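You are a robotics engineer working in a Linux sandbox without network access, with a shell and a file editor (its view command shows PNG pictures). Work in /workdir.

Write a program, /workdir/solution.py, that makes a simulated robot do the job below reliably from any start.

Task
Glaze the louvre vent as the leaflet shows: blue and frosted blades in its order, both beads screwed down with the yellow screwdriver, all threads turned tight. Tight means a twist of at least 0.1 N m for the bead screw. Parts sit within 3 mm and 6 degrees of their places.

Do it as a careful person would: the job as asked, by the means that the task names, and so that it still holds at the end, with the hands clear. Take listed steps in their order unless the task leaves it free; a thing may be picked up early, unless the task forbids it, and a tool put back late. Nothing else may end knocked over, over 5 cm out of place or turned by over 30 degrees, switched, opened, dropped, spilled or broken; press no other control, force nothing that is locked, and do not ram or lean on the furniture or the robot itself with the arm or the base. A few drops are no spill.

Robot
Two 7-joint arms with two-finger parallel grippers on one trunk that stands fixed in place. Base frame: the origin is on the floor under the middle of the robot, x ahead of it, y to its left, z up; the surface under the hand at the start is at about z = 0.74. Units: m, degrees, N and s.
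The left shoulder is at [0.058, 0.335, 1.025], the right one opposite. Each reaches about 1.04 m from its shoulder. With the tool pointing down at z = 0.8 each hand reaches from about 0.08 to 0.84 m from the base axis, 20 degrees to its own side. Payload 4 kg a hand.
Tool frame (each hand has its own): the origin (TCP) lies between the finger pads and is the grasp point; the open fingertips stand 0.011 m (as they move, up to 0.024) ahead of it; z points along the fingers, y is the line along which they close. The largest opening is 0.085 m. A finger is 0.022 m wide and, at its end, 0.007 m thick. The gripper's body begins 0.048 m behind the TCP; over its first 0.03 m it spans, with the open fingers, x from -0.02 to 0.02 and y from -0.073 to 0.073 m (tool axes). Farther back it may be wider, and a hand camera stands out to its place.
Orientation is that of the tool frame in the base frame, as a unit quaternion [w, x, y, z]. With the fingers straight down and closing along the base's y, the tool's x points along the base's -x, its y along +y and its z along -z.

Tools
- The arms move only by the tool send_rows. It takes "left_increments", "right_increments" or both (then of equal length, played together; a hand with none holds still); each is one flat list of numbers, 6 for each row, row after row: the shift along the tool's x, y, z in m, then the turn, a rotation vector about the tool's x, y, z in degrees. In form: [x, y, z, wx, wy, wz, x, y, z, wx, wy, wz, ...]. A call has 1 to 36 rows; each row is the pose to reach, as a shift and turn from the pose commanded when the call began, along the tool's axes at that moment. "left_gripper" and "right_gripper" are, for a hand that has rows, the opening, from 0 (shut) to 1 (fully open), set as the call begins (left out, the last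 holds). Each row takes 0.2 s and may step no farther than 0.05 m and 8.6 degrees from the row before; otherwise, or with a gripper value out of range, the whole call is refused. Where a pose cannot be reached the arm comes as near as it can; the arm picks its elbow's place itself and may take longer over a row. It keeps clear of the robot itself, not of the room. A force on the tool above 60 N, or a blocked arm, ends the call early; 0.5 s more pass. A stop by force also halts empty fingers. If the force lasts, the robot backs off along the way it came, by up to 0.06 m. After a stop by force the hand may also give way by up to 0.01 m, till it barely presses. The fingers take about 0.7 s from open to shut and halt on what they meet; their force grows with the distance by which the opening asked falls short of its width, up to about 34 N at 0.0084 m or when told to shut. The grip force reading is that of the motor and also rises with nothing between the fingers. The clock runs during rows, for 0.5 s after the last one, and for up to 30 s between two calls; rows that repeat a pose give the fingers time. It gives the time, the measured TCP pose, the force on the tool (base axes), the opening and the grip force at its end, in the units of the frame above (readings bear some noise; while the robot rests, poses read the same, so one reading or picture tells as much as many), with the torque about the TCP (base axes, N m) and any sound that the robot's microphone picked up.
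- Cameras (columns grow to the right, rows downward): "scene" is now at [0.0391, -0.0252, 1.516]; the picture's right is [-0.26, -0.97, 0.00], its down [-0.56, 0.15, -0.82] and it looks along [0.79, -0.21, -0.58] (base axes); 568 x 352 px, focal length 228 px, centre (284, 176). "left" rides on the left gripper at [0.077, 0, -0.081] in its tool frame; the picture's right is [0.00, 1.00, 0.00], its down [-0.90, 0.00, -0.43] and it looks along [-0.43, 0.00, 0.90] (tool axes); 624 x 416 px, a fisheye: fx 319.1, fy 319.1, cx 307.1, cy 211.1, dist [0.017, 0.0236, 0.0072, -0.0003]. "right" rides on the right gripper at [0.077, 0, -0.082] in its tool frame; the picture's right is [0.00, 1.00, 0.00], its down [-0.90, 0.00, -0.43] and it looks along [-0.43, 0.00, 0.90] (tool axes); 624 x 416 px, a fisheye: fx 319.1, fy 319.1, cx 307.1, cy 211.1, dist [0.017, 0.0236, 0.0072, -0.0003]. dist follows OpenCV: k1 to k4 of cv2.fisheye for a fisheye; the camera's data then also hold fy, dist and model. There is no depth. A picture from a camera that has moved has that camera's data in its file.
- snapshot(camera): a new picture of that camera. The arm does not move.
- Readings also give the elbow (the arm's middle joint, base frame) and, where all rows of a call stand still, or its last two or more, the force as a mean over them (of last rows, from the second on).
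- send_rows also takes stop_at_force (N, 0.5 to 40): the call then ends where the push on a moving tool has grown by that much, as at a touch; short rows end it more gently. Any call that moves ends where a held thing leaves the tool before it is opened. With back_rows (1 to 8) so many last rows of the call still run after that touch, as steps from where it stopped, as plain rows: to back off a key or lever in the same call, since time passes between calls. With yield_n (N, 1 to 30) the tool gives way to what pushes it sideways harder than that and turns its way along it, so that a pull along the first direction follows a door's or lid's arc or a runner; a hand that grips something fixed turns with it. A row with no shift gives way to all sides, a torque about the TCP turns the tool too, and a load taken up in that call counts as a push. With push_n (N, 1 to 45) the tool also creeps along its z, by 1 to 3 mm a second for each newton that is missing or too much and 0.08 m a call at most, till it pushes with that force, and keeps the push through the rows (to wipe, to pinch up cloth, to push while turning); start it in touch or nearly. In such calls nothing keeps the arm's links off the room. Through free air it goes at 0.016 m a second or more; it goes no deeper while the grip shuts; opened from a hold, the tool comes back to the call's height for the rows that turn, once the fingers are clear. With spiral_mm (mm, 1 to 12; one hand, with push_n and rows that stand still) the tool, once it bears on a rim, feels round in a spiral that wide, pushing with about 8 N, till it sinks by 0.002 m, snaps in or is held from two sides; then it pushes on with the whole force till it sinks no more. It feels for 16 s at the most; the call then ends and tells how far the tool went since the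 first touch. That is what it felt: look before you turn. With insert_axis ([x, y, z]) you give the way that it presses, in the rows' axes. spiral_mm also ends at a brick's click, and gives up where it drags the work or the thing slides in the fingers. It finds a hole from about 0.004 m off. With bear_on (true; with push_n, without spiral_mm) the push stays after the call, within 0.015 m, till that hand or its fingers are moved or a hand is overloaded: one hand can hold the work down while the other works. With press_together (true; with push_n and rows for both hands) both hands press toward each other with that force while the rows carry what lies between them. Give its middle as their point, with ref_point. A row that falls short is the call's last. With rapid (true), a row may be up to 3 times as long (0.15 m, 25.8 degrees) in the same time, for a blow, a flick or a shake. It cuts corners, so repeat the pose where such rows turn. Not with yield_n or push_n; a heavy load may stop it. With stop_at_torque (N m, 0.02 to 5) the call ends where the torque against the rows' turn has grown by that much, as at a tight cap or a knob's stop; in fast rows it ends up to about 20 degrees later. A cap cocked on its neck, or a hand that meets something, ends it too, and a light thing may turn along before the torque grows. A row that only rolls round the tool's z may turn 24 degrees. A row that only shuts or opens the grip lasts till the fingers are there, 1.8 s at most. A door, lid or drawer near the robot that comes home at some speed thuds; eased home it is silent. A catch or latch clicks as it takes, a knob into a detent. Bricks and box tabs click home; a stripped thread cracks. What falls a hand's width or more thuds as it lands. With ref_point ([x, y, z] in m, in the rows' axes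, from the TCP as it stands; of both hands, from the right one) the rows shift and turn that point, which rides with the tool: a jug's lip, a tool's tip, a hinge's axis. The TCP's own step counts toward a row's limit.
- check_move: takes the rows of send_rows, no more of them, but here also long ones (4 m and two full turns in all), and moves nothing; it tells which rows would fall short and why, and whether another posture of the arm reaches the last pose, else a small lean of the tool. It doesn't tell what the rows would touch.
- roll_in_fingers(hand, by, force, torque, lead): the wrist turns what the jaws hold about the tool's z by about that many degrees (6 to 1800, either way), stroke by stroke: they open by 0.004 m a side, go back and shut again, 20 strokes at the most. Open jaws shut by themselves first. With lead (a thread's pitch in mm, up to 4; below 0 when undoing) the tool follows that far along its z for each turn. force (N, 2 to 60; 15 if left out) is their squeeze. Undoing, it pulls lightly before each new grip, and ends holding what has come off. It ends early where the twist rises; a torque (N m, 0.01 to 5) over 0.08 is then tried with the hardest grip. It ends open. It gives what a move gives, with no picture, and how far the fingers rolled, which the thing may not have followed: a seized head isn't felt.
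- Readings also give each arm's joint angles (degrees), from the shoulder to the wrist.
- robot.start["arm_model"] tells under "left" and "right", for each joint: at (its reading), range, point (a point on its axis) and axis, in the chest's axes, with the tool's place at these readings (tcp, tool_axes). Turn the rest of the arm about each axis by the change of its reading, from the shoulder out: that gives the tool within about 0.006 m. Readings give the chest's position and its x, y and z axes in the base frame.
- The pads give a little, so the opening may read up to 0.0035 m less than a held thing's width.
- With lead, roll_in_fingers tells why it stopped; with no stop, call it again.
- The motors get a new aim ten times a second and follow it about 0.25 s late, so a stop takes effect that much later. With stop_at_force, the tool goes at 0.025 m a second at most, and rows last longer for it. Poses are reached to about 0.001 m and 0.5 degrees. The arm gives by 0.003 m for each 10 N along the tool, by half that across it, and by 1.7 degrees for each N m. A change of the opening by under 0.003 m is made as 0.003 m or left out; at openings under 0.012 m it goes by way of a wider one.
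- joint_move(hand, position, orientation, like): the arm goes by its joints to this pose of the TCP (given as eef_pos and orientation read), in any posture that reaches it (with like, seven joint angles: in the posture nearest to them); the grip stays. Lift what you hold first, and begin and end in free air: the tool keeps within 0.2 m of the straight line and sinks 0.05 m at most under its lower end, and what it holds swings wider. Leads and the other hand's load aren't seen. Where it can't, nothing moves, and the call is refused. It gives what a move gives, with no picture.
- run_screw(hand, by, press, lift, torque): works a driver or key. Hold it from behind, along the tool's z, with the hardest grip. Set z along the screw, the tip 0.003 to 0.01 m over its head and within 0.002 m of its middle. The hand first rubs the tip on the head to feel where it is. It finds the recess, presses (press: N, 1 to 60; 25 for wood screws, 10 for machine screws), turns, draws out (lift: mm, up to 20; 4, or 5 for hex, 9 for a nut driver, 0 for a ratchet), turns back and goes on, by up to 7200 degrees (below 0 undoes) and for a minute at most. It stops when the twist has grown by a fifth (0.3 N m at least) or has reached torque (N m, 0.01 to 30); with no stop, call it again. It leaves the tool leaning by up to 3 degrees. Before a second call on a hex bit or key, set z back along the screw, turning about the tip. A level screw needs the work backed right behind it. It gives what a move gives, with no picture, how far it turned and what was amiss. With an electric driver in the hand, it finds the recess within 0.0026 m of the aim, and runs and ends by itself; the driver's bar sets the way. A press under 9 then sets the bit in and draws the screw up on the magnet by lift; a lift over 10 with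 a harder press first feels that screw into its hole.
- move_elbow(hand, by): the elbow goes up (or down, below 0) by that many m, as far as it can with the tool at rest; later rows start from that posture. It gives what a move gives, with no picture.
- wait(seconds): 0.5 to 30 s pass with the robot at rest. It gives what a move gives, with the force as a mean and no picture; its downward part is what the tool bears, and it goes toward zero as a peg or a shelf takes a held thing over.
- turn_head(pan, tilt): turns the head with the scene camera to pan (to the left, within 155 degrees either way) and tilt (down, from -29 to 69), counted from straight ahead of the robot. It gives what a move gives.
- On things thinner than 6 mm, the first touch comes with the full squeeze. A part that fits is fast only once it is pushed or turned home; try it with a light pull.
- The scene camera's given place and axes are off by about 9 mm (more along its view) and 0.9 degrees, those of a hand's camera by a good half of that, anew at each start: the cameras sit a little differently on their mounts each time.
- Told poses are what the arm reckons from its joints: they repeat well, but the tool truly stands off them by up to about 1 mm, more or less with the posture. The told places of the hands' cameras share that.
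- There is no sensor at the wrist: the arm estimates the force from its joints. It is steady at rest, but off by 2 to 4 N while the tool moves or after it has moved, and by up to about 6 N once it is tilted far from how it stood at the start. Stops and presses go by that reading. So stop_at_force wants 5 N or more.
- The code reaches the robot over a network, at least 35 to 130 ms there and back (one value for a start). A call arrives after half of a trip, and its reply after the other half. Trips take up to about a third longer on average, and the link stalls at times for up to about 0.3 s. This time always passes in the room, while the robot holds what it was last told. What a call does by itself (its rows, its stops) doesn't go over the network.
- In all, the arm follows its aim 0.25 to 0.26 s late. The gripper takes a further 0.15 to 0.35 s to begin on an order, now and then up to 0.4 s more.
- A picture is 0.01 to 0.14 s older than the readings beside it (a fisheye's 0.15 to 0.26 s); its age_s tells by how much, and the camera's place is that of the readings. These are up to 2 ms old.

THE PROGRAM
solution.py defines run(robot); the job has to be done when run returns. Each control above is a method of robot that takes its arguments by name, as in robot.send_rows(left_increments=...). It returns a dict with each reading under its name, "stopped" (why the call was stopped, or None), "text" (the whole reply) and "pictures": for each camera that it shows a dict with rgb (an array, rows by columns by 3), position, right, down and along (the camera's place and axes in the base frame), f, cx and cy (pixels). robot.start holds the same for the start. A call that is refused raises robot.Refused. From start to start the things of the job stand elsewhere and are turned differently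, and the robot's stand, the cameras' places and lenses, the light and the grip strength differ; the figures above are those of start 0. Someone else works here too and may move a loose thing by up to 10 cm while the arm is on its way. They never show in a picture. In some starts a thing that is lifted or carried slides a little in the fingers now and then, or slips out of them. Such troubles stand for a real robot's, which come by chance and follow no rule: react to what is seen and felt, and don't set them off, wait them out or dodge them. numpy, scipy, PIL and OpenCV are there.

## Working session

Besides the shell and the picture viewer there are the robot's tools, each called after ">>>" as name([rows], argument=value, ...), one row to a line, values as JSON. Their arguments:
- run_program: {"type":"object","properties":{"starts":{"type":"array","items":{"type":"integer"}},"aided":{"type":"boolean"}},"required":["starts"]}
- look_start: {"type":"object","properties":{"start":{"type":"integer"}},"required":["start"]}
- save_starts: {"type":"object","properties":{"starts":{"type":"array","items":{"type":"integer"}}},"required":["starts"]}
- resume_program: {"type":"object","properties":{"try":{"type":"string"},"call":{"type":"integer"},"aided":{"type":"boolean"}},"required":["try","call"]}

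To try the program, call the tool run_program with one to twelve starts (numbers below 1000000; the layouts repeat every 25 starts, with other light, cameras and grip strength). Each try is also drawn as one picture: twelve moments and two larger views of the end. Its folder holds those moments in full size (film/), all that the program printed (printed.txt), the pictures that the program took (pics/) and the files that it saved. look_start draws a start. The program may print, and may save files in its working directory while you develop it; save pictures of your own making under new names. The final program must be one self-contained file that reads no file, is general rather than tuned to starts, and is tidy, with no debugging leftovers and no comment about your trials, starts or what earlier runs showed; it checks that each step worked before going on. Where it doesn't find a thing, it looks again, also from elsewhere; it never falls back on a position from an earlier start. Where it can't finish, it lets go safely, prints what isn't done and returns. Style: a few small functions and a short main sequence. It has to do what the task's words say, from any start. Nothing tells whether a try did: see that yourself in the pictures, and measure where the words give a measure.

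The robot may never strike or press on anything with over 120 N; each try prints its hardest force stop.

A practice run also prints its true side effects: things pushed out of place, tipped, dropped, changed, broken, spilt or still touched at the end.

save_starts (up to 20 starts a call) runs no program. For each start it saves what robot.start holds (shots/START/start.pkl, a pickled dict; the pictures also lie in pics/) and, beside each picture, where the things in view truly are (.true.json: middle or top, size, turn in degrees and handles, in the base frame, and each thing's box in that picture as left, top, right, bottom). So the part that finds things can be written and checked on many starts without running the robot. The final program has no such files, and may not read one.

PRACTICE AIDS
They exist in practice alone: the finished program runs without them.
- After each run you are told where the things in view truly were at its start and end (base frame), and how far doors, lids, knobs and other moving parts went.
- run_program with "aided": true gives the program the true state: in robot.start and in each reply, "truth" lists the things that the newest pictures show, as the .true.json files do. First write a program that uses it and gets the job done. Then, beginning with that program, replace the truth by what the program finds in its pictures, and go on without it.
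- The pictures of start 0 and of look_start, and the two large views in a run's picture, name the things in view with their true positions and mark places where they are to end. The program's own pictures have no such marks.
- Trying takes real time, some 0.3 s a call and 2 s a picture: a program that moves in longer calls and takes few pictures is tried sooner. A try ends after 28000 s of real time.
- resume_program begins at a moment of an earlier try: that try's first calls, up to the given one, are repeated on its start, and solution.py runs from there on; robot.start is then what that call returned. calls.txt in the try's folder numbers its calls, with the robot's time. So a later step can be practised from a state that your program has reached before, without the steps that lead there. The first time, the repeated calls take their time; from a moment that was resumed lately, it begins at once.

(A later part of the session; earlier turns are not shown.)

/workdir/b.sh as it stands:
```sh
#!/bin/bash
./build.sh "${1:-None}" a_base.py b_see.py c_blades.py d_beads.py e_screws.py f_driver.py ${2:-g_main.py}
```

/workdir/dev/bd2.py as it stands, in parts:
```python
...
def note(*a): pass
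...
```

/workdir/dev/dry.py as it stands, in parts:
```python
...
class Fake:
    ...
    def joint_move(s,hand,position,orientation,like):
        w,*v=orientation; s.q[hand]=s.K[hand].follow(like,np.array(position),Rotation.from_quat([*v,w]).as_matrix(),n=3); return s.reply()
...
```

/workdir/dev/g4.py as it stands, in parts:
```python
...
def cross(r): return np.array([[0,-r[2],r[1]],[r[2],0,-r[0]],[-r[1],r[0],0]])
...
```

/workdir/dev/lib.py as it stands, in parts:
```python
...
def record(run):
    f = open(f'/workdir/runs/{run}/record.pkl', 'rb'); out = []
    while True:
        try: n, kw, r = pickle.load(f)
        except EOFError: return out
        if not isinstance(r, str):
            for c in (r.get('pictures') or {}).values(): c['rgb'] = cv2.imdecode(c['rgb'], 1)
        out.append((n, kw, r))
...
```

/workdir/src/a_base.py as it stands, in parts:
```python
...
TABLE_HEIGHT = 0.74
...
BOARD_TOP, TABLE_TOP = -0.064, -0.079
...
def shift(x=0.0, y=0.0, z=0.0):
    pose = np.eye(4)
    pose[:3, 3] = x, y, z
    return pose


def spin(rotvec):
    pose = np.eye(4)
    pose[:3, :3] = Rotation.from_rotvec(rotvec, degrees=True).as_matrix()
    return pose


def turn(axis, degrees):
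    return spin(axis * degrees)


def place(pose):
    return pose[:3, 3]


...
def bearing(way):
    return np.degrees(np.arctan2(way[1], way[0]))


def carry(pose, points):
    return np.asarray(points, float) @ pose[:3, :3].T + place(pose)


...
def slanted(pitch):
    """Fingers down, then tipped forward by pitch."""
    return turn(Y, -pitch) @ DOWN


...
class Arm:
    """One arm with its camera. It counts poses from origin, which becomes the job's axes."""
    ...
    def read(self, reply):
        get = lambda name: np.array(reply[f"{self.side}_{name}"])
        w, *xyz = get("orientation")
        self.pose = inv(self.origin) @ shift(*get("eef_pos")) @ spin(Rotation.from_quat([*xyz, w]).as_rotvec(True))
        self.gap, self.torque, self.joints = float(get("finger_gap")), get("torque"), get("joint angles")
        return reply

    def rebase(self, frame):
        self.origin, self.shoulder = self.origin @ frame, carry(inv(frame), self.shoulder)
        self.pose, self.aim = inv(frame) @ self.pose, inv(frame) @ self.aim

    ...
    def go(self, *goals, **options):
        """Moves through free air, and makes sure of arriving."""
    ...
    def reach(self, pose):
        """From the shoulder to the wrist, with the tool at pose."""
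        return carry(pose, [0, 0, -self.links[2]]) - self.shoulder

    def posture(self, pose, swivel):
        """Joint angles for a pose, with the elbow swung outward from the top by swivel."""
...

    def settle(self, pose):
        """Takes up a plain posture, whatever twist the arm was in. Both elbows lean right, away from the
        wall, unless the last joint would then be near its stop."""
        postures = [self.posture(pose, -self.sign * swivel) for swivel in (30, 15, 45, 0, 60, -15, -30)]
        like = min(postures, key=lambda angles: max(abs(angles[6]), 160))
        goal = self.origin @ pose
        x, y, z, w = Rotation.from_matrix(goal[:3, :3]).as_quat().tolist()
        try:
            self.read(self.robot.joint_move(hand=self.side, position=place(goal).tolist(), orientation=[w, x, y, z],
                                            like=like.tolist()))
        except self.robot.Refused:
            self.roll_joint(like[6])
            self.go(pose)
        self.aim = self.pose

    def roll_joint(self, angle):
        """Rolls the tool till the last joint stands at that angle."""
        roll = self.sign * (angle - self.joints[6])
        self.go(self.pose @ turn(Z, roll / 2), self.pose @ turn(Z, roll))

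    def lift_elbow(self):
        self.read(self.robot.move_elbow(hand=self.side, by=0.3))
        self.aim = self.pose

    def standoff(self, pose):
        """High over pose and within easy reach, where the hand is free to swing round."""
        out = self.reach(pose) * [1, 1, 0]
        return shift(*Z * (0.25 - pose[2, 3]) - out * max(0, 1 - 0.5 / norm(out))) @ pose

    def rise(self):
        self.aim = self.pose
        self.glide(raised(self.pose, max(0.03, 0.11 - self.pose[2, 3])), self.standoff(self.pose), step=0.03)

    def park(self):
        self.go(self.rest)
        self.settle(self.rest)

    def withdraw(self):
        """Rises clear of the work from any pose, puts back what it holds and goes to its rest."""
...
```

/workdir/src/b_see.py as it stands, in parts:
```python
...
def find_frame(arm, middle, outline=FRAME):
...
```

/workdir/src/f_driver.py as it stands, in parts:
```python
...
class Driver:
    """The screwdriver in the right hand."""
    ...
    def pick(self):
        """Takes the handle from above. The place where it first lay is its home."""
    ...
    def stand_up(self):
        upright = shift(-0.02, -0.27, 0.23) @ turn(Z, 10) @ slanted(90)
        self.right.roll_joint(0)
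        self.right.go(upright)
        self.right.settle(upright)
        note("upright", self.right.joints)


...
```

View /workdir/pics/b.png

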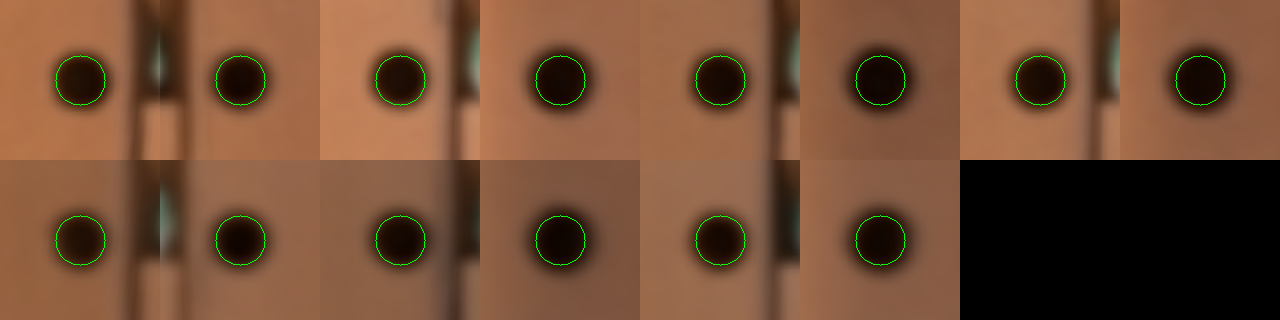

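```bash
cd /workdir; cat > dev/st.py <<'E'
exec(open('/workdir/dev/lib.py').read())
rec=record(sys.argv[1]); out=[]
def pose(r,s):
    w,*xyz=r[s+'_orientation']; return shift(*r[s+'_eef_pos'])@spin(Rotation.from_quat([*xyz,w]).as_rotvec(True))
for i in range(2,300):
    n,kw,r=rec[i]
    if n=='snapshot' and rec[i-1][0]=='send_rows':
        s=kw['camera']; p=r['pictures'][s]; a=pose(rec[i-1][2],s)
        cam=carry(a,[0.077,0,-0.082 if s=='right' else -0.081]); ax=a[:3,:3]@[0,1,0]
        nxt=rec[i+1][2]
        out.append((i,s[0],p.get('age_s'),np.round((np.array(p['position'])-cam)*1000,1),np.round(np.degrees(np.cross(ax,p['right'])),2), r.get('time',0)-rec[i-1][2]['time']))
print(rec[206][2].keys(), rec[206][2]['pictures']['right'].keys())
for o in out:
    if o[1]=='r' and o[0]>170: print(*o)
E
python dev/st.py 022_start22
```

```text
dict_keys(['stopped', 'text', 'taken', 'pictures']) dict_keys(['position', 'right', 'down', 'along', 'f', 'cx', 'cy', 'fy', 'dist', 'model', 'age_s', 'rgb'])
176 r 0.231 [ 0.8 -0.   0.2] [-0.07  0.   -0.12] -275.6
178 r 0.22 [0.7 0.1 0.4] [-0.02  0.   -0.01] -278.1
184 r 0.244 [0.4 0.1 0.5] [ 0.02 -0.02 -0.05] -287.1
186 r 0.235 [1.  0.2 0.4] [ 0.01  0.08 -0.06] -294.4
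192 r 0.234 [ 1.1 -0.   0.3] [ 0.03 -0.   -0.06] -302.2
196 r 0.25 [ 0.9 -0.   0.2] [-0.07  0.   -0.02] -307.4
198 r 0.247 [1.1 0.1 0.6] [-0.13  0.    0.02] -309.4
204 r 0.25 [0.6 0.2 0.5] [ 0.04  0.06 -0.11] -318.2
206 r 0.238 [0.4 0.3 0.5] [ 0.    0.   -0.08] -325.6
236 r 0.232 [0.8 0.1 0.2] [-0.03  0.01  0.06] -369.7
238 r 0.237 [1.  0.4 0.4] [-0.05 -0.   -0.03] -373.0
240 r 0.241 [0.7 0.1 0.4] [-0.03 -0.   -0.06] -374.8
246 r 0.245 [ 0.8 -0.4  0.3] [ 0.01  0.05 -0.02] -383.9
248 r 0.219 [0.7 0.2 0.4] [0.   0.01 0.02] -391.2
278 r 0.22 [ 0.6 -0.   0.5] [-0.01 -0.01  0.03] -437.1
280 r 0.218 [0.9 0.1 0.3] [-0.03  0.    0.09] -440.2
282 r 0.245 [0.5 0.1 0.5] [-0.03 -0.   -0.01] -442.0
288 r 0.222 [0.3 0.4 0.1] [ 0.    0.01 -0.01] -450.3
290 r 0.243 [0.6 0.3 0.4] [-0.   -0.03 -0.05] -457.8
296 r 0.22 [1.1 0.1 0.2] [ 0.04  0.03 -0.08] -464.8
```

```bash
cd /workdir; cp -r src src_022; cat > src/t_flip.py <<'E'
def run(robot):
    left, right = Arm(robot, "left"), Arm(robot, "right")
    frame = shift(0.72, 0, 0.819)
    left.rebase(frame); right.rebase(frame)
    left.park()
    goal = right.standoff(right.rest)
    for yaw in (-46, -54, 46, -20):
      for pitch in (90, 100):
        upright = shift(-0.02, -0.27, 0.23) @ turn(Z, 10) @ slanted(90)
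        right.roll_joint(0); right.go(upright); right.settle(upright)
        p = lambda a: shift(0.075, 0, 0.18) @ turn(Z, 24 + a) @ slanted(pitch)
        right.go(p(0)); right.lift_elbow(); right.go(p(yaw))
        right.rise()
        a = right.joints
        ok = right.jump(goal)
        note("case", yaw, pitch, a, ok)
        if not ok:
            for s in (60, 75, 45):
                ok = right.jump(shift(*place(goal)) @ slanted(s))
                note("  via", s, ok, right.joints)
                if ok: break
            note("  then", right.jump(goal), right.joints)
        right.settle(right.rest)
E
python - <<'E'
import re
p='/workdir/src/a_base.py'; s=open(p).read()
a=s.index('    def settle(self, pose):'); b=s.index('    def roll_joint')
s=s[:a]+'''    def plain(self, pose):
        """Both elbows lean right, away from the wall, unless the last joint would then be near its stop."""
        postures = [self.posture(pose, -self.sign * swivel) for swivel in (30, 15, 45, 0, 60, -15, -30)]
        return min(postures, key=lambda angles: max(abs(angles[6]), 160))

    def jump(self, pose):
        """Goes to pose by the joints. Returns whether the robot found a way."""
        goal = self.origin @ pose
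        x, y, z, w = Rotation.from_matrix(goal[:3, :3]).as_quat().tolist()
        try:
            self.read(self.robot.joint_move(hand=self.side, position=place(goal).tolist(), orientation=[w, x, y, z],
                                            like=self.plain(pose).tolist()))
        except self.robot.Refused:
            return False
        self.aim = self.pose
        return True

    def settle(self, pose):
        """Takes up a plain posture, whatever twist the arm was in."""
        if self.jump(pose):
            return
        bent_back = self.joints[5] < 0 < self.plain(pose)[5]
        if not (bent_back and self.jump(shift(*place(pose)) @ slanted(60)) and self.jump(pose)):
            self.roll_joint(self.plain(pose)[6])
            self.go(pose)

'''+s[b:]
open(p,'w').write(s)
E
./b.sh None t_flip.py
```

```text
(no output)
```

>>> run_program(starts=[13])

```text
start 13: the program ran to its end; ended at 4 s after 3 calls; force stops 0; side effects: none; picture: runs/023_start13/film.png
truly, at the start (base frame, m): blue blade middle [0.695, 0.246, 0.79], turned -90.0 degrees; frosted blade middle [0.695, 0.21, 0.79], turned -90.0 degrees; frosted blade middle [0.695, 0.318, 0.79], turned -90.0 degrees; blue blade middle [0.695, 0.282, 0.79], turned -90.0 degrees; frosted blade middle [0.695, 0.39, 0.79], turned -90.0 degrees; blue blade middle [0.695, 0.354, 0.79], turned -90.0 degrees; glazing bead middle [0.695, -0.215, 0.768], turned 0.0 degrees; glazing bead middle [0.695, -0.275, 0.768], turned 0.0 degrees; bead screw middle [0.679, -0.41, 0.764], turned 162.0 degrees; bead screw middle [0.519, -0.387, 0.744], turned 127.0 degrees; louvre frame middle [0.72, 0.0, 0.79], turned -90.0 degrees; louvre job board middle [0.695, 0.0, 0.755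], turned -90.0 degrees
truly, at the end (base frame, m): blue blade middle [0.695, 0.246, 0.79], turned -90.0 degrees; frosted blade middle [0.695, 0.21, 0.79], turned -90.0 degrees; frosted blade middle [0.695, 0.318, 0.79], turned -90.0 degrees; blue blade middle [0.695, 0.282, 0.79], turned -90.0 degrees; frosted blade middle [0.695, 0.39, 0.79], turned -90.0 degrees; blue blade middle [0.695, 0.354, 0.79], turned -90.0 degrees; glazing bead middle [0.695, -0.215, 0.768], turned 0.0 degrees; glazing bead middle [0.695, -0.275, 0.768], turned 0.0 degrees; bead screw middle [0.679, -0.41, 0.764], turned 162.0 degrees; bead screw middle [0.519, -0.387, 0.744], turned 127.0 degrees; louvre frame middle [0.72, 0.0, 0.79], turned -90.0 degrees; louvre job board middle [0.695, 0.0, 0.755], turned -90.0 degrees
EXC Trouble('the left hand cannot reach its place')
```

```bash
cd /workdir; cut -c1-150 runs/023_start13/notes.txt
```

```text
[0|0] wall 04:20:34
[3|1] EXTRA [('left hand out of reach, approached as far as the arm can', 'row 9 (row 9: joint 6, 7 at its end (1 is at the shoulder); short by 0.013 
[3|1] MISS left [-0.0414  0.1459  0.1064] [-17.9026   0.0989 113.0328] [ -25.9   58.1 -112.8   85.8   65.4  117.5  175.4]
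[3|2] EXTRA [('left hand out of reach, approached as far as the arm can', 'row 1 (row 1: joint 6, 7 at its end (1 is at the shoulder); short by 0.013 
[3|2] MISS left [-0.0397  0.1459  0.1068] [-17.5801  -0.1273 112.7348] [ -25.8   58.  -112.7   86.3   65.6  117.2  175.5]
[4|3] EXTRA [('left hand out of reach, approached as far as the arm can', 'row 1 (row 1: joint 6, 7 at its end (1 is at the shoulder); short by 0.013 
[4|3] MISS left [-0.0398  0.1459  0.1057] [-17.712   -0.2616 112.6987] [ -25.9   58.1 -112.7   86.4   65.6  117.2  175.4]
[4|3] Traceback (most recent call last):
  File "solution.py", line 1162, in run
    try: _run(Recorder(robot))
         ~~~~^^^^^^^^^^^^^^^^^
  File "solution.py", line 1099, in run
    left.park()
    ~~~~~~~~~^^
  File "solution.py", line 252, in park
    self.go(self.rest)
    ~~~~~~~^^^^^^^^^^^
  File "solution.py", line 153, in go
    raise Trouble(f"the {self.side} hand cannot reach its place")
<run_path>.Trouble: the left hand cannot reach its place

[4|3] end wall 04:20:38 cpu 0.503
```

```bash
cd /workdir; sed -i 's/    left.park()/    left.settle(left.rest); right.settle(right.rest)/' src/t_flip.py; ./b.sh None t_flip.py
```

```text
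(no output)
```

>>> run_program(starts=[13])

```text
start 13: the program ran to its end; ended at 237 s after 74 calls; force stops 0; side effects: none; picture: runs/024_start13/film.png
truly, at the start (base frame, m): blue blade middle [0.695, 0.246, 0.79], turned -90.0 degrees; frosted blade middle [0.695, 0.21, 0.79], turned -90.0 degrees; frosted blade middle [0.695, 0.318, 0.79], turned -90.0 degrees; blue blade middle [0.695, 0.282, 0.79], turned -90.0 degrees; frosted blade middle [0.695, 0.39, 0.79], turned -90.0 degrees; blue blade middle [0.695, 0.354, 0.79], turned -90.0 degrees; glazing bead middle [0.695, -0.215, 0.768], turned 0.0 degrees; glazing bead middle [0.695, -0.275, 0.768], turned 0.0 degrees; bead screw middle [0.679, -0.41, 0.764], turned 162.0 degrees; bead screw middle [0.519, -0.387, 0.744], turned 127.0 degrees; louvre frame middle [0.72, 0.0, 0.79], turned -90.0 degrees; louvre job board middle [0.695, 0.0, 0.755], turned -90.0 degrees
truly, at the end (base frame, m): blue blade middle [0.695, 0.246, 0.79], turned -90.0 degrees; frosted blade middle [0.695, 0.21, 0.79], turned -90.0 degrees; frosted blade middle [0.695, 0.318, 0.79], turned -90.0 degrees; blue blade middle [0.695, 0.282, 0.79], turned -90.0 degrees; frosted blade middle [0.695, 0.39, 0.79], turned -90.0 degrees; blue blade middle [0.695, 0.354, 0.79], turned -90.0 degrees; glazing bead middle [0.695, -0.215, 0.768], turned 0.0 degrees; glazing bead middle [0.695, -0.275, 0.768], turned 0.0 degrees; bead screw middle [0.679, -0.41, 0.764], turned 162.0 degrees; bead screw middle [0.519, -0.387, 0.744], turned 127.0 degrees; cross screwdriver middle [0.74, -0.36, 0.77], turned 0.0 degrees; louvre frame middle [0.72, 0.0, 0.79], turned -90.0 degrees; louvre job board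 middle [0.695, 0.0, 0.755], turned -90.0 degrees; louvre leaflet middle [1.013, -0.309, 0.873], turned -85.0 degrees
```

```bash
cd /workdir; cut -c1-150 runs/024_start13/notes.txt
```

```text
[0|0] wall 04:21:38
[30|7] EXTRA [('right hand out of reach, approached as far as the arm can', 'row 1')]
[43|10] case -46 90 [ 29.4  49.6 -25.1  95.2 -61.3 -90.5  41.9] True
[58|16] EXTRA [('right hand out of reach, approached as far as the arm can', 'row 1')]
[72|19] case -46 100 [ 32.5  54.6 -19.2  95.5 -55.8 -98.1  35.2] True
[87|25] EXTRA [('right hand out of reach, approached as far as the arm can', 'row 1')]
[102|28] case -54 90 [ 29.6  49.9 -26.7  95.1 -67.8 -97.5  41.9] True
[116|34] EXTRA [('right hand out of reach, approached as far as the arm can', 'row 1')]
[131|37] case -54 100 [  34.8   53.8  -17.1   96.   -64.5 -101.8   34.6] True
[146|43] EXTRA [('right hand out of reach, approached as far as the arm can', 'row 1')]
[159|46] case 46 90 [  1.6  46.5  -3.   95.1  71.9 -73.8 -35.3] True
[173|52] EXTRA [('right hand out of reach, approached as far as the arm can', 'row 1')]
[186|55] case 46 100 [  8.2  52.6   7.2  95.6  61.2 -90.8 -31.3] True
[200|61] EXTRA [('right hand out of reach, approached as far as the arm can', 'row 1')]
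[211|64] case -20 90 [ 27.   47.6 -14.3  95.1 -36.2 -63.8  30.3] True
[225|70] EXTRA [('right hand out of reach, approached as far as the arm can', 'row 1')]
[236|73] case -20 100 [ 29.8  52.9  -8.6  96.  -29.6 -76.1  21.5] True
[237|74] end wall 04:24:35 cpu 0.6806
```

```bash
cd /workdir; python - <<'E'
s=open('/workdir/src/g_main.py').read()
s=s[:s.index('def run(robot)')]+'''def run(robot):
    left, right = Arm(robot, "left"), Arm(robot, "right")
    left.settle(inv(left.origin) @ shift(0.56, 0.3, 1.04) @ slanted(30))
    right.settle(inv(right.origin) @ shift(0.56, -0.22, 1.06) @ slanted(35))
    right.rebase(find_frame(right, inv(right.origin) @ shift(0.72, 0, TABLE_HEIGHT - TABLE_TOP)))
    driver = Driver(right)
    _jump = Arm.jump
    def jump(self, pose):
        a = self.joints; ok = _jump(self, pose); note("   jump", a, self.plain(pose).round(), ok); return ok
    Arm.jump = jump
    for yaw, pitch, x in ((-46, 100, 0.075), (-54, 104, 0.075), (46, 100, 0.075), (-46, 100, -0.09), (46, 100, -0.09)):
        driver.pick(); driver.stand_up()
        p = lambda a: shift(x, 0, 0.21) @ turn(Z, 24 + a) @ slanted(pitch)
        right.go(p(0)); right.lift_elbow(); right.go(p(yaw))
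        note("case", yaw, pitch, right.joints, right.gap)
        right.withdraw()
'''
open('/workdir/src/t_flip.py','w').write(s)
E
./b.sh None t_flip.py
```

```text
(no output)
```

>>> run_program(starts=[0])

```text
start 0: the program ran to its end; ended at 152 s after 54 calls; force stops 0; side effects: louvre driver is still touched; picture: runs/025_start0/film.png
truly, at the start (base frame, m): blue blade middle [0.695, 0.196, 0.79], turned -90.0 degrees; frosted blade middle [0.695, 0.16, 0.79], turned -90.0 degrees; frosted blade middle [0.695, 0.268, 0.79], turned -90.0 degrees; blue blade middle [0.695, 0.232, 0.79], turned -90.0 degrees; frosted blade middle [0.695, 0.34, 0.79], turned -90.0 degrees; blue blade middle [0.695, 0.304, 0.79], turned -90.0 degrees; glazing bead middle [0.695, -0.265, 0.768], turned 0.0 degrees; glazing bead middle [0.695, -0.325, 0.768], turned 0.0 degrees; bead screw middle [0.579, -0.15, 0.764], turned -162.0 degrees; bead screw middle [0.524, -0.329, 0.749], turned -6.0 degrees; louvre frame middle [0.72, -0.05, 0.79], turned -90.0 degrees; louvre job board middle [0.695, -0.05, 0.755], turned -90.0 degrees; cross screwdriver middle [0.74, -0.41, 0.77], turned 0.0 degrees
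truly, at the end (base frame, m): blue blade middle [0.695, 0.196, 0.79], turned -90.0 degrees; frosted blade middle [0.695, 0.16, 0.79], turned -90.0 degrees; frosted blade middle [0.695, 0.268, 0.79], turned -90.0 degrees; blue blade middle [0.695, 0.232, 0.79], turned -90.0 degrees; frosted blade middle [0.695, 0.34, 0.79], turned -90.0 degrees; blue blade middle [0.695, 0.304, 0.79], turned -90.0 degrees; glazing bead middle [0.695, -0.265, 0.768], turned 0.0 degrees; glazing bead middle [0.695, -0.325, 0.768], turned 0.0 degrees; bead screw middle [0.579, -0.15, 0.764], turned -162.0 degrees; bead screw middle [0.524, -0.329, 0.749], turned -6.0 degrees; cross screwdriver middle [0.584, -0.399, 1.038], turned -140.0 degrees; louvre frame middle [0.72, -0.05, 0.79], turned -90.0 degrees
EXC Trouble('the right hand cannot reach its place')
```

```bash
cd /workdir; grep -v "driver\|upright\|STOP" runs/025_start0/notes.txt | cut -c1-150
```

```text
[0|0] wall 04:25:37
[20|4] frame 0.456 [ 0.7285 -0.0501  0.819 ] -0.5294
[34|7]    jump [-53.2  41.2 -69.5 101.3  60.   45.3 -39.9] [-40.  38. -68.  68.  35.  94. 160.] True
[52|16]    jump [-42.1  52.8 -51.8 125.2  11.5 -65.7  34.7] [-36.  47. -43. 126.  12. -68.  26.] True
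[56|18] EXTRA [('right hand out of reach, approached as far as the arm can', 'row 1')]
[57|19] case -46 100 [ 30.6  68.3 -21.   68.1 -49.  -89.   47.4] 0.0332
[69|21]    jump [ 25.9  55.  -23.3  96.5 -50.8 -98.5  36.4] [-30.  32. -51.  72.  30.  70. -20.] True
[79|22]    jump [-28.1  32.2 -47.   71.1  28.3  68.9 -17.7] [-40.  39. -68.  68.  37.  91. 160.] True
[97|27]    jump [-38.9  39.4 -65.5  66.6  36.7  89.9 161.5] [-30.  36. -50.  84.  36.  57. -26.] True
[109|30]    jump [-42.1  29.7 -45.7 102.   36.6  32.4 -22.2] [-40.  38. -68.  68.  35.  94. 159.] True
[126|39]    jump [-42.4  53.3 -52.4 125.2  11.7 -65.9  35.3] [-36.  47. -43. 126.  12. -68.  26.] True
[131|41] EXTRA [('right hand out of reach, approached as far as the arm can', 'row 1')]
[134|42] case -54 104 [ 34.3  74.8 -19.1  54.8 -52.1 -93.7  52.8] 0.0332
[136|43] REFUSED joint_move it found no way there; nothing moved
[136|43]    jump [  31.7   56.   -15.9   95.8  -59.8 -103.6   32.4] [-30.  32. -51.  72.  30.  70. -20.] False
[141|45]    jump [  31.7   56.   -15.9   95.8  -59.8 -103.6   32.4] [-56.  26. -73. 120. -60. -29.  72.] True
[141|45] REFUSED joint_move it found no way there; nothing moved
[141|45]    jump [-53.2  25.3 -66.2 119.4 -54.9 -25.8  67.4] [-30.  32. -51.  72.  30.  70. -20.] False
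[148|48] REFUSED joint_move it found no way there; nothing moved
[148|48]    jump [ -37.9   53.   -93.5   71.3 -113.8  -89.4  142. ] [-40.  39. -68.  68.  37.  91. 160.] False
[148|48] REFUSED joint_move it found no way there; nothing moved
[148|48]    jump [ -37.9   53.   -93.5   71.3 -113.8  -89.4  142. ] [-83.  23. -89. 130. -50. -22.  66.] False
[151|52] EXTRA [('right hand out of reach, approached as far as the arm can', 'row 3 (row 3: joint 7 at its end (1 is at the shoulder); short by 0.002
[151|52] MISS right [-0.072  -0.0024 -0.0196] [  17.3975    2.3438 -140.3426] [ -32.    71.5 -125.7   72.1  -87.2 -114.8  175.5]
[152|53] EXTRA [('right hand out of reach, approached as far as the arm can', 'row 1 (row 1: joint 6, 7 at its end (1 is at the shoulder); short by 0.
[152|53] MISS right [-0.0707 -0.0009 -0.0198] [  17.3975    2.3438 -140.3426] [ -31.2   72.6 -127.9   72.7  -85.3 -116.7  175.1]
[152|54] EXTRA [('right hand out of reach, approached as far as the arm can', 'row 1 (row 1: joint 6, 7 at its end (1 is at the shoulder); short by 0.
[152|54] MISS right [-0.0707 -0.0008 -0.0201] [  17.3917    2.349  -140.4894] [ -31.2   72.6 -127.8   72.7  -85.3 -116.7  175.1]
[152|54] Traceback (most recent call last):
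  File "solution.py", line 1186, in run
    try: _run(Recorder(robot))
         ~~~~^^^^^^^^^^^^^^^^^
  File "solution.py", line 1141, in run
    right.withdraw()
    ~~~~~~~~~~~~~~^^
  File "solution.py", line 260, in withdraw
    self.settle(self.standoff(self.source))
    ~~~~~~~~~~~^^^^^^^^^^^^^^^^^^^^^^^^^^^^
  File "solution.py", line 231, in settle
    self.go(pose)
    ~~~~~~~^^^^^^
  File "solution.py", line 153, in go
    raise Trouble(f"the {self.side} hand cannot reach its place")
<run_path>.Trouble: the right hand cannot reach its place

[152|54] end wall 04:28:28 cpu 2.5081
```

```bash
cd /workdir; python - <<'E'
p='/workdir/src/a_base.py'; s=open(p).read()
a=s.index('    def settle(self, pose):'); b=s.index('    def roll_joint')
s=s[:a]+'''    def settle(self, pose):
        """Takes up a plain posture, whatever twist the arm was in."""
        if self.jump(pose):
            return
        if self.joints[5] < 0:  # a wrist that is bent back is first brought in line with the arm
            self.go(shift(*place(self.pose)) @ turn(Z, bearing(self.reach(self.pose))) @ slanted(80))
            if self.jump(pose):
                return
        self.roll_joint(self.plain(pose)[6])
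        self.go(pose)

'''+s[b:]
open(p,'w').write(s)
E
sed -i 's/((-46, 100, 0.075), (-54, 104, 0.075), (46, 100, 0.075), (-46, 100, -0.09), (46, 100, -0.09))/((-54, 104, 0.075), (46, 104, 0.075), (-54, 104, -0.09), (46, 104, -0.09), (-54, 90, -0.09))/' src/t_flip.py; ./b.sh None t_flip.py
```

```text
(no output)
```

>>> run_program(starts=[0])

```text
start 0: the program ran to its end; ended at 397 s after 128 calls; force stops 0; side effects: none; picture: runs/026_start0/film.png
truly, at the start (base frame, m): blue blade middle [0.695, 0.196, 0.79], turned -90.0 degrees; frosted blade middle [0.695, 0.16, 0.79], turned -90.0 degrees; frosted blade middle [0.695, 0.268, 0.79], turned -90.0 degrees; blue blade middle [0.695, 0.232, 0.79], turned -90.0 degrees; frosted blade middle [0.695, 0.34, 0.79], turned -90.0 degrees; blue blade middle [0.695, 0.304, 0.79], turned -90.0 degrees; glazing bead middle [0.695, -0.265, 0.768], turned 0.0 degrees; glazing bead middle [0.695, -0.325, 0.768], turned 0.0 degrees; bead screw middle [0.579, -0.15, 0.764], turned -162.0 degrees; bead screw middle [0.524, -0.329, 0.749], turned -6.0 degrees; louvre frame middle [0.72, -0.05, 0.79], turned -90.0 degrees; louvre job board middle [0.695, -0.05, 0.755], turned -90.0 degrees; cross screwdriver middle [0.74, -0.41, 0.77], turned 0.0 degrees
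truly, at the end (base frame, m): blue blade middle [0.695, 0.196, 0.79], turned -90.0 degrees; frosted blade middle [0.695, 0.16, 0.79], turned -90.0 degrees; frosted blade middle [0.695, 0.268, 0.79], turned -90.0 degrees; blue blade middle [0.695, 0.232, 0.79], turned -90.0 degrees; frosted blade middle [0.695, 0.34, 0.79], turned -90.0 degrees; blue blade middle [0.695, 0.304, 0.79], turned -90.0 degrees; glazing bead middle [0.695, -0.265, 0.768], turned 0.0 degrees; glazing bead middle [0.695, -0.325, 0.768], turned 0.0 degrees; bead screw middle [0.579, -0.15, 0.764], turned -162.0 degrees; bead screw middle [0.524, -0.329, 0.749], turned -6.0 degrees; cross screwdriver middle [0.742, -0.409, 0.77], turned 0.0 degrees; louvre frame middle [0.72, -0.05, 0.79], turned -90.0 degrees; louvre job board middle [0.695, -0.05, 0.755], turned -90.0 degrees
```

```bash
cd /workdir; grep -v "driver\|upright\|STOP" runs/026_start0/notes.txt | grep -A3 "case\|MISS" | cut -c1-130
```

```text
[58|19] case -54 104 [ 34.2  74.5 -18.9  55.5 -52.  -93.6  53.1] 0.034
[61|20] REFUSED joint_move it found no way there; nothing moved
[61|20]    jump [  31.9   56.3  -15.4   96.   -59.5 -103.5   32.4] [-30.  32. -51.  72.  30.  70. -20.] False
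[70|23]    jump [-35.9  43.  -48.9 112.   50.3 -33.6  -3.7] [-30.  32. -51.  72.  30.  70. -20.] True
--
[132|44] case 46 104 [  0.7  71.5   2.2  59.3  64.3 -85.5 -46.1] 0.0335
[135|45] REFUSED joint_move it found no way there; nothing moved
[135|45]    jump [  0.6  54.9   1.7  95.5  65.  -93.7 -28.3] [-30.  32. -51.  72.  30.  70. -20.] False
[146|48]    jump [ 65.8  35.3  33.4 113.1 -50.2 -41.7  13.3] [-30.  32. -51.  72.  30.  70. -20.] True
--
[209|69] MISS right [-0.0183 -0.0033 -0.008 ] [ 1.6704 -0.4468 -1.2038] [  49.5   60.9   -6.3   85.3  -74.2 -103.4   33.8]
[211|70] case -54 104 [  49.9   62.7   -6.2   85.8  -73.6 -103.    32.8] 0.0332
[212|71] REFUSED joint_move it found no way there; nothing moved
[212|71]    jump [  51.6   54.6   -2.9   96.6  -76.3 -101.4   29.3] [-30.  32. -51.  72.  30.  70. -20.] False
[223|74]    jump [ -1.2  29.5  -1.3 118.6  63.6 -62.3 -28.3] [-30.  32. -51.  72.  30.  70. -20.] True
--
[286|95] case 46 104 [   7.2   58.5   11.4  100.5   60.7 -103.4  -23.9] 0.0332
[297|97]    jump [   7.    53.3   11.1  101.5   61.  -101.   -27.4] [-30.  32. -51.  72.  30.  70. -20.] True
[306|98]    jump [-29.   32.6 -48.9  71.4  29.8  69.  -18.3] [-43.  45. -83.  68.  48.  97. 154.] True
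[324|103]    jump [-41.5  45.1 -78.9  67.1  46.3  94.6 155.8] [-30.  36. -49.  84.  36.  57. -26.] True
--
[359|118] case -54 90 [  41.9   56.5  -22.1   86.4  -74.6 -101.    41.1] 0.0332
[360|119] REFUSED joint_move it found no way there; nothing moved
[360|119]    jump [  39.5   48.8  -24.1   96.   -76.  -101.8   39.6] [-30.  32. -51.  72.  30.  70. -20.] False
[369|122]    jump [-43.7  53.9 -70.3 116.7  50.4 -20.8  10.1] [-30.  32. -51.  72.  30.  70. -20.] True
```

```bash
cd /workdir; for s in 18 9 11 1 22 7; do grep -B2 "stroke tight" runs/022_start$s/notes.txt | grep -v "^--" | awk '{ if ($2=="twist") printf "%s(%s,%s) ", $3,$4,$5; else print " idle", $4,$5,$6,$7 }'; done; grep -B12 "TROUBLE tightening" runs/022_start1/notes.txt | cut -c1-160; grep -B4 "stroke astray" runs/022_start7/notes.txt | grep -v "^--" | cut -c1-150 | head -40
```

```text
0.7694(1.04,0.8481) 0.8195(0.81,1.4092)  idle [0.2728 0.0792 0.0114] 
0.4249(0.64,0.3567) 0.4701(0.62,0.5443)  idle [ 0.2523 0.0529 -0.0434]
0.1226(-0.03,0.4679) 0.1876(-0.08,0.7737)  idle [-0.2767 -0.0758 -0.0666] 
0.441(0.23,1.1082) 0.4005(0.08,1.2258)  idle [-0.245 -0.1199 -0.0691] 
0.5527(0.44,1.131) 0.7533(0.73,1.3201)  idle [-0.0863 -0.13 -0.1314] 
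0.571(0.38,1.2955) 0.587(0.37,1.3667)  idle [-0.1581 -0.0961 -0.1884] 
0.6862(0.98,0.667) 1.005(1.38,1.0711)  idle [0.3797 0.2511 0.2029] 
0.9638(1.32,1.033) 1.0108(1.29,1.2438)  idle [0.5078 0.2966 0.1524] 
0.5304(0.55,0.8683) 0.5564(0.68,0.7356)  idle [0.2066 0.1326 0.1802] 
0.5675(0.86,0.4675) 0.5768(0.7,0.7713)  idle [0.1037 0.0525 0.0904] 
0.5439(0.84,0.4212) 0.7962(1.12,0.8032)  idle [0.2548 0.5274 0.4851] 
0.967(1.72,0.3637) 1.0304(1.52,0.9195)  idle [0.171 0.4841 0.5206] 
[858|531] stroke None [0.4681 0.3391 0.1921]
[858|532] see -46 0.8376 [-1.2  6.4] [-1.   0.2] [-159.6   -3.2   28.3  -81.    -0.2   18.    -0.2   -0.1    0.1] [ 0.  -1.1  4.7]
[862|534] see 46 0.762 [-1.2  6.6] [-4.6  2. ] [-159.5   -3.3   29.2  -81.1   -0.2   17.9   -0.1   -0.1    0.1] [ 0.  -0.4  4.1]
[865|535]   twist 0.5601 0.9 0.3743 [-2.7 -1.2 -6.6] 0.0317
[866|536] stroke astray [0.4681 0.3391 0.1921]
[866|537] see 15 0.7347 [-1.2  6.6] [-5.   3.6] [-159.4    0.1   29.3  -81.6   -0.5   17.9   -0.1    0.    -0.1] [-0.4  0.   4.7]
[870|541] see 46 0.2573 [-1.6  7. ] [5. 4.] [-158.     4.8   31.7  -80.7    0.2   18.     0.1    0.4   -0.8] [-0.5  0.6  3.8]
[872|543] see 46 0.6745 [-1.   6.2] [1.2 1.8] [-156.2    2.6   34.7  -79.9   -0.4   16.9   -0.     0.9   -1.6] [-2.9  4.8  6.2]
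[875|544]   twist 0.6491 1.2 0.1669 [-1.3 -1.9 -7.5] 0.0317
[877|545]   twist 0.3951 0.74 0.0852 [-2.5 -1.8 -7.1] 0.0317
[878|546] stroke astray [0.5224 0.3391 0.1921]
[878|547] see -15 0.0996 [-1.   6.4] [-1.8 -5. ] [-156.4    2.5   35.   -79.4    0.4   16.5    0.1    1.1   -2. ] [-0.2  0.2  4.4]
[878|547] TROUBLE tightening the near screw the screwdriver's tip cannot be made out
[656|415] see 46 0.5885 [-0.2  4.2] [-0.8  0.4] [-164.3   -0.7   29.7   81.3    1.5   17.2    0.5   -0.4    0.7] [0.3 0.1 4.2]
[658|416]   twist 0.206 0.39 0.0375 [ 1.   0.6 -3. ] 0.0327
[659|417]   twist 0.5143 0.9 0.2186 [ 0.5 -0.4 -3.9] 0.0324
[662|418]   twist 0.6555 1.03 0.4778 [-3.4  1.  -3.9] 0.0324
[663|419] stroke astray [0.2068 0.5038 0.4448]
[672|426] see 46 0.607 [0.  4.8] [-0.8  0.8] [-163.2    1.4   34.    81.5    0.8   17.2    0.3   -0.3    0.5] [2.4 1.8 4.4]
[674|427]   twist 0.338 0.51 0.282 [ 0.6 -0.9 -2.9] 0.0321
[676|428]   twist 0.483 0.88 0.1462 [ 0.4 -2.  -3.7] 0.0321
[678|429]   twist 0.5692 1.13 0.0144 [-3.8 -0.6 -4.1] 0.0321
[679|430] stroke astray [0.2462 0.4976 0.4448]
[687|437] see 46 0.5977 [-0.6  3.4] [0.4 0.6] [-162.7    2.2   36.8   81.2    0.9   17.3    0.4   -0.3    0.6] [ 2.1 -0.3  2.4]
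[689|438]   twist 0.3709 0.7 0.0712 [ 0.9 -0.9 -2.8] 0.0321
[690|439]   twist 0.5697 1.05 0.1519 [ 0.2 -2.  -3.6] 0.0321
[692|440]   twist 0.5444 1.04 0.0831 [-3.7 -0.9 -4. ] 0.0321
[694|441] stroke astray [0.2836 0.5192 0.4448]
[701|448] see 46 0.6005 [-0.6  4.6] [0.6 0.2] [-162.1    2.2   39.1   81.2    0.7   17.4    0.3   -0.3    0.6] [1.4 0.1 2.7]
[703|449]   twist 0.1977 0.35 0.0773 [ 1.4 -0.6 -2.8] 0.0321
[705|450]   twist 0.5589 0.98 0.2344 [ 0.1 -2.  -3.8] 0.0321
[707|451]   twist 0.6255 1.17 0.1378 [-3.2 -1.4 -3.9] 0.0321
[708|452] stroke astray [0.2578 0.5311 0.4448]
[716|459] see 46 0.5794 [-0.6  4. ] [-0.4  0.2] [-161.6    1.3   41.1   81.3    0.6   17.5    0.3   -0.3    0.6] [ 0.1 -0.4  3.4]
[718|460]   twist 0.0257 0.29 -0.4055 [ 1.1 -0.9 -3.3] 0.0321
[719|461]   twist 0.434 1.02 -0.2583 [-0.4 -2.2 -4.1] 0.0321
[721|462]   twist 0.4031 1.03 -0.3805 [-3.6 -1.3 -4.3] 0.0315
[722|463] stroke astray [0.1882 0.502  0.4448]
[730|470] see 46 0.5724 [-0.4  4.2] [0.  0.6] [-161.2    0.8   43.3   81.1    0.7   17.5    0.4   -0.3    0.7] [0.4 0.  4.5]
[732|471]   twist 0.2546 0.52 -0.0183 [-0.1 -0.6 -3.6] 0.0321
[734|472]   twist 0.3656 1.01 -0.4741 [-1.4 -1.5 -4.5] 0.0321
[735|473]   twist 0.3997 1.07 -0.4599 [-4.7 -0.2 -4.4] 0.0315
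[736|474] stroke astray [0.2081 0.4611 0.4448]
[754|488] see 46 0.5836 [0.2 3. ] [0.4 1. ] [-159.6   -0.    47.8   81.     0.7   17.6    0.5   -0.4    0.8] [ 1.  -0.3  4.5]
[756|489]   twist 0.3946 0.69 0.1686 [ 1.2  0.3 -2.9] 0.0321
[758|490]   twist 0.6567 1.17 0.2437 [ 0.4 -0.7 -4. ] 0.0321
[759|491]   twist 0.5551 1.12 -0.0165 [-3.  -0.2 -4.2] 0.0321
[760|492] stroke astray [0.283  0.5613 0.4851]
[768|499] see 46 0.6273 [-0.2  3.8] [-0.4  0.4] [-158.7   -0.6   49.8   80.9    0.7   17.6    0.5   -0.4    0.8] [ 1.3 -1.   3.7]
[770|500]   twist 0.1889 0.3 0.1323 [ 0.8  0.6 -3.2] 0.0321
[771|501]   twist 0.4483 0.85 0.0794 [ 0.2 -0.6 -4. ] 0.0321
[773|502]   twist 0.587 1.04 0.2277 [-3.   0.2 -4.1] 0.0315
[774|503] stroke astray [0.2548 0.5274 0.4851]
```

```bash
cd /workdir; python - <<'E'
import re,glob
b=[];sc=[];off=[]
for f in glob.glob('runs/02[12]_*/notes.txt')+glob.glob('runs/01[89]_*/notes.txt')+glob.glob('runs/020_*/notes.txt'):
    for l in open(f):
        w=l.split()
        if len(w)>2 and w[1]=='blade':
            c=[float(x) for x in re.findall(r'\[([^\]]*)\]',l)[-1].split()]; b.append((round(c[2]-c[0],2),float(w[2]),float(w[3])))
        if len(w)>2 and w[1]=='seated':
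            sc.append(float(w[2])); off.append(float(re.findall(r'\[([^\]]*)\]',l)[1].split()[1]))
v=sorted(x[0] for x in b); print(len(v), v[0], max(x for x in v if x<0.25), min(x for x in v if x>0.25), v[-1])
print('blade score',sorted(x[1] for x in b)[:5],'frame',sorted(x[2] for x in b)[:5]); print('seated',sorted(sc)[:5],sorted(off)[:4],sorted(off)[-4:])
E
grep -h "short" runs/022_*/notes.txt | awk '{printf "%s ", $3}'; echo; grep -h "rack" runs/022_*/notes.txt | awk '$5>-0.3{printf "%.2f ", $6}' | tr ' ' '\n' | sort -n | uniq | tr '\n' ' '; echo;  grep -h "rack" runs/022_*/notes.txt | awk '{printf "%.1f\n", $5}' | sort -n | uniq -c | tr '\n' ' '; grep -h "edge" runs/022_*/notes.txt | awk '{print $3}' | sort -n | head -4
```

```text
78 -0.23 -0.02 0.77 0.97
blade score [0.8957, 0.9104, 0.9158, 0.9163, 0.9272] frame [0.1369, 0.1399, 0.1456, 0.1483, 0.1496]
seated [0.6934, 0.7613, 0.7734, 0.8049, 0.8268] [-0.0009, -0.0008, -0.0008, -0.0007] [0.0012, 0.0012, 0.0014, 0.0014]
0.0002 -0.0001 -0.0002 -0.0003 -0.0004 0.0003 -0.0 -0.0 -0.0004 -0.0009 -0.0 -0.0001 0.0016 0.0005 0.0013 0.0007 0.0017 0.0013 [('right [('right [('right [('right [('right [('right [('right 0.0011 0.0003 0.0009 -0.0003 -0.0011 -0.0009 0.0005 0.0001 -0.0002 -0.0007 -0.0002 -0.0004 0.0008 -0.0002 -0.0003 0.0004 -0.0004 -0.0003 0.0006 -0.0 0.0683 0.0003 0.0718 0.0006 -0.0004 0.0005 0.0004 -0.0003 -0.0003 -0.0007 0.0003 -0.0005 
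-0.12 -0.10 -0.09 -0.08 -0.07 -0.06 -0.05 -0.04 -0.03 -0.02 -0.01 0.11 0.12 0.13 0.14 0.15 0.16 0.18 0.19 
      8 -0.8      28 -0.7      21 -0.6      38 -0.5       1 -0.4      10 -0.1      13 -0.0      21 0.0      12 0.1       7 0.6       9 0.7 0.5783
0.5849
0.5861
0.5873
```

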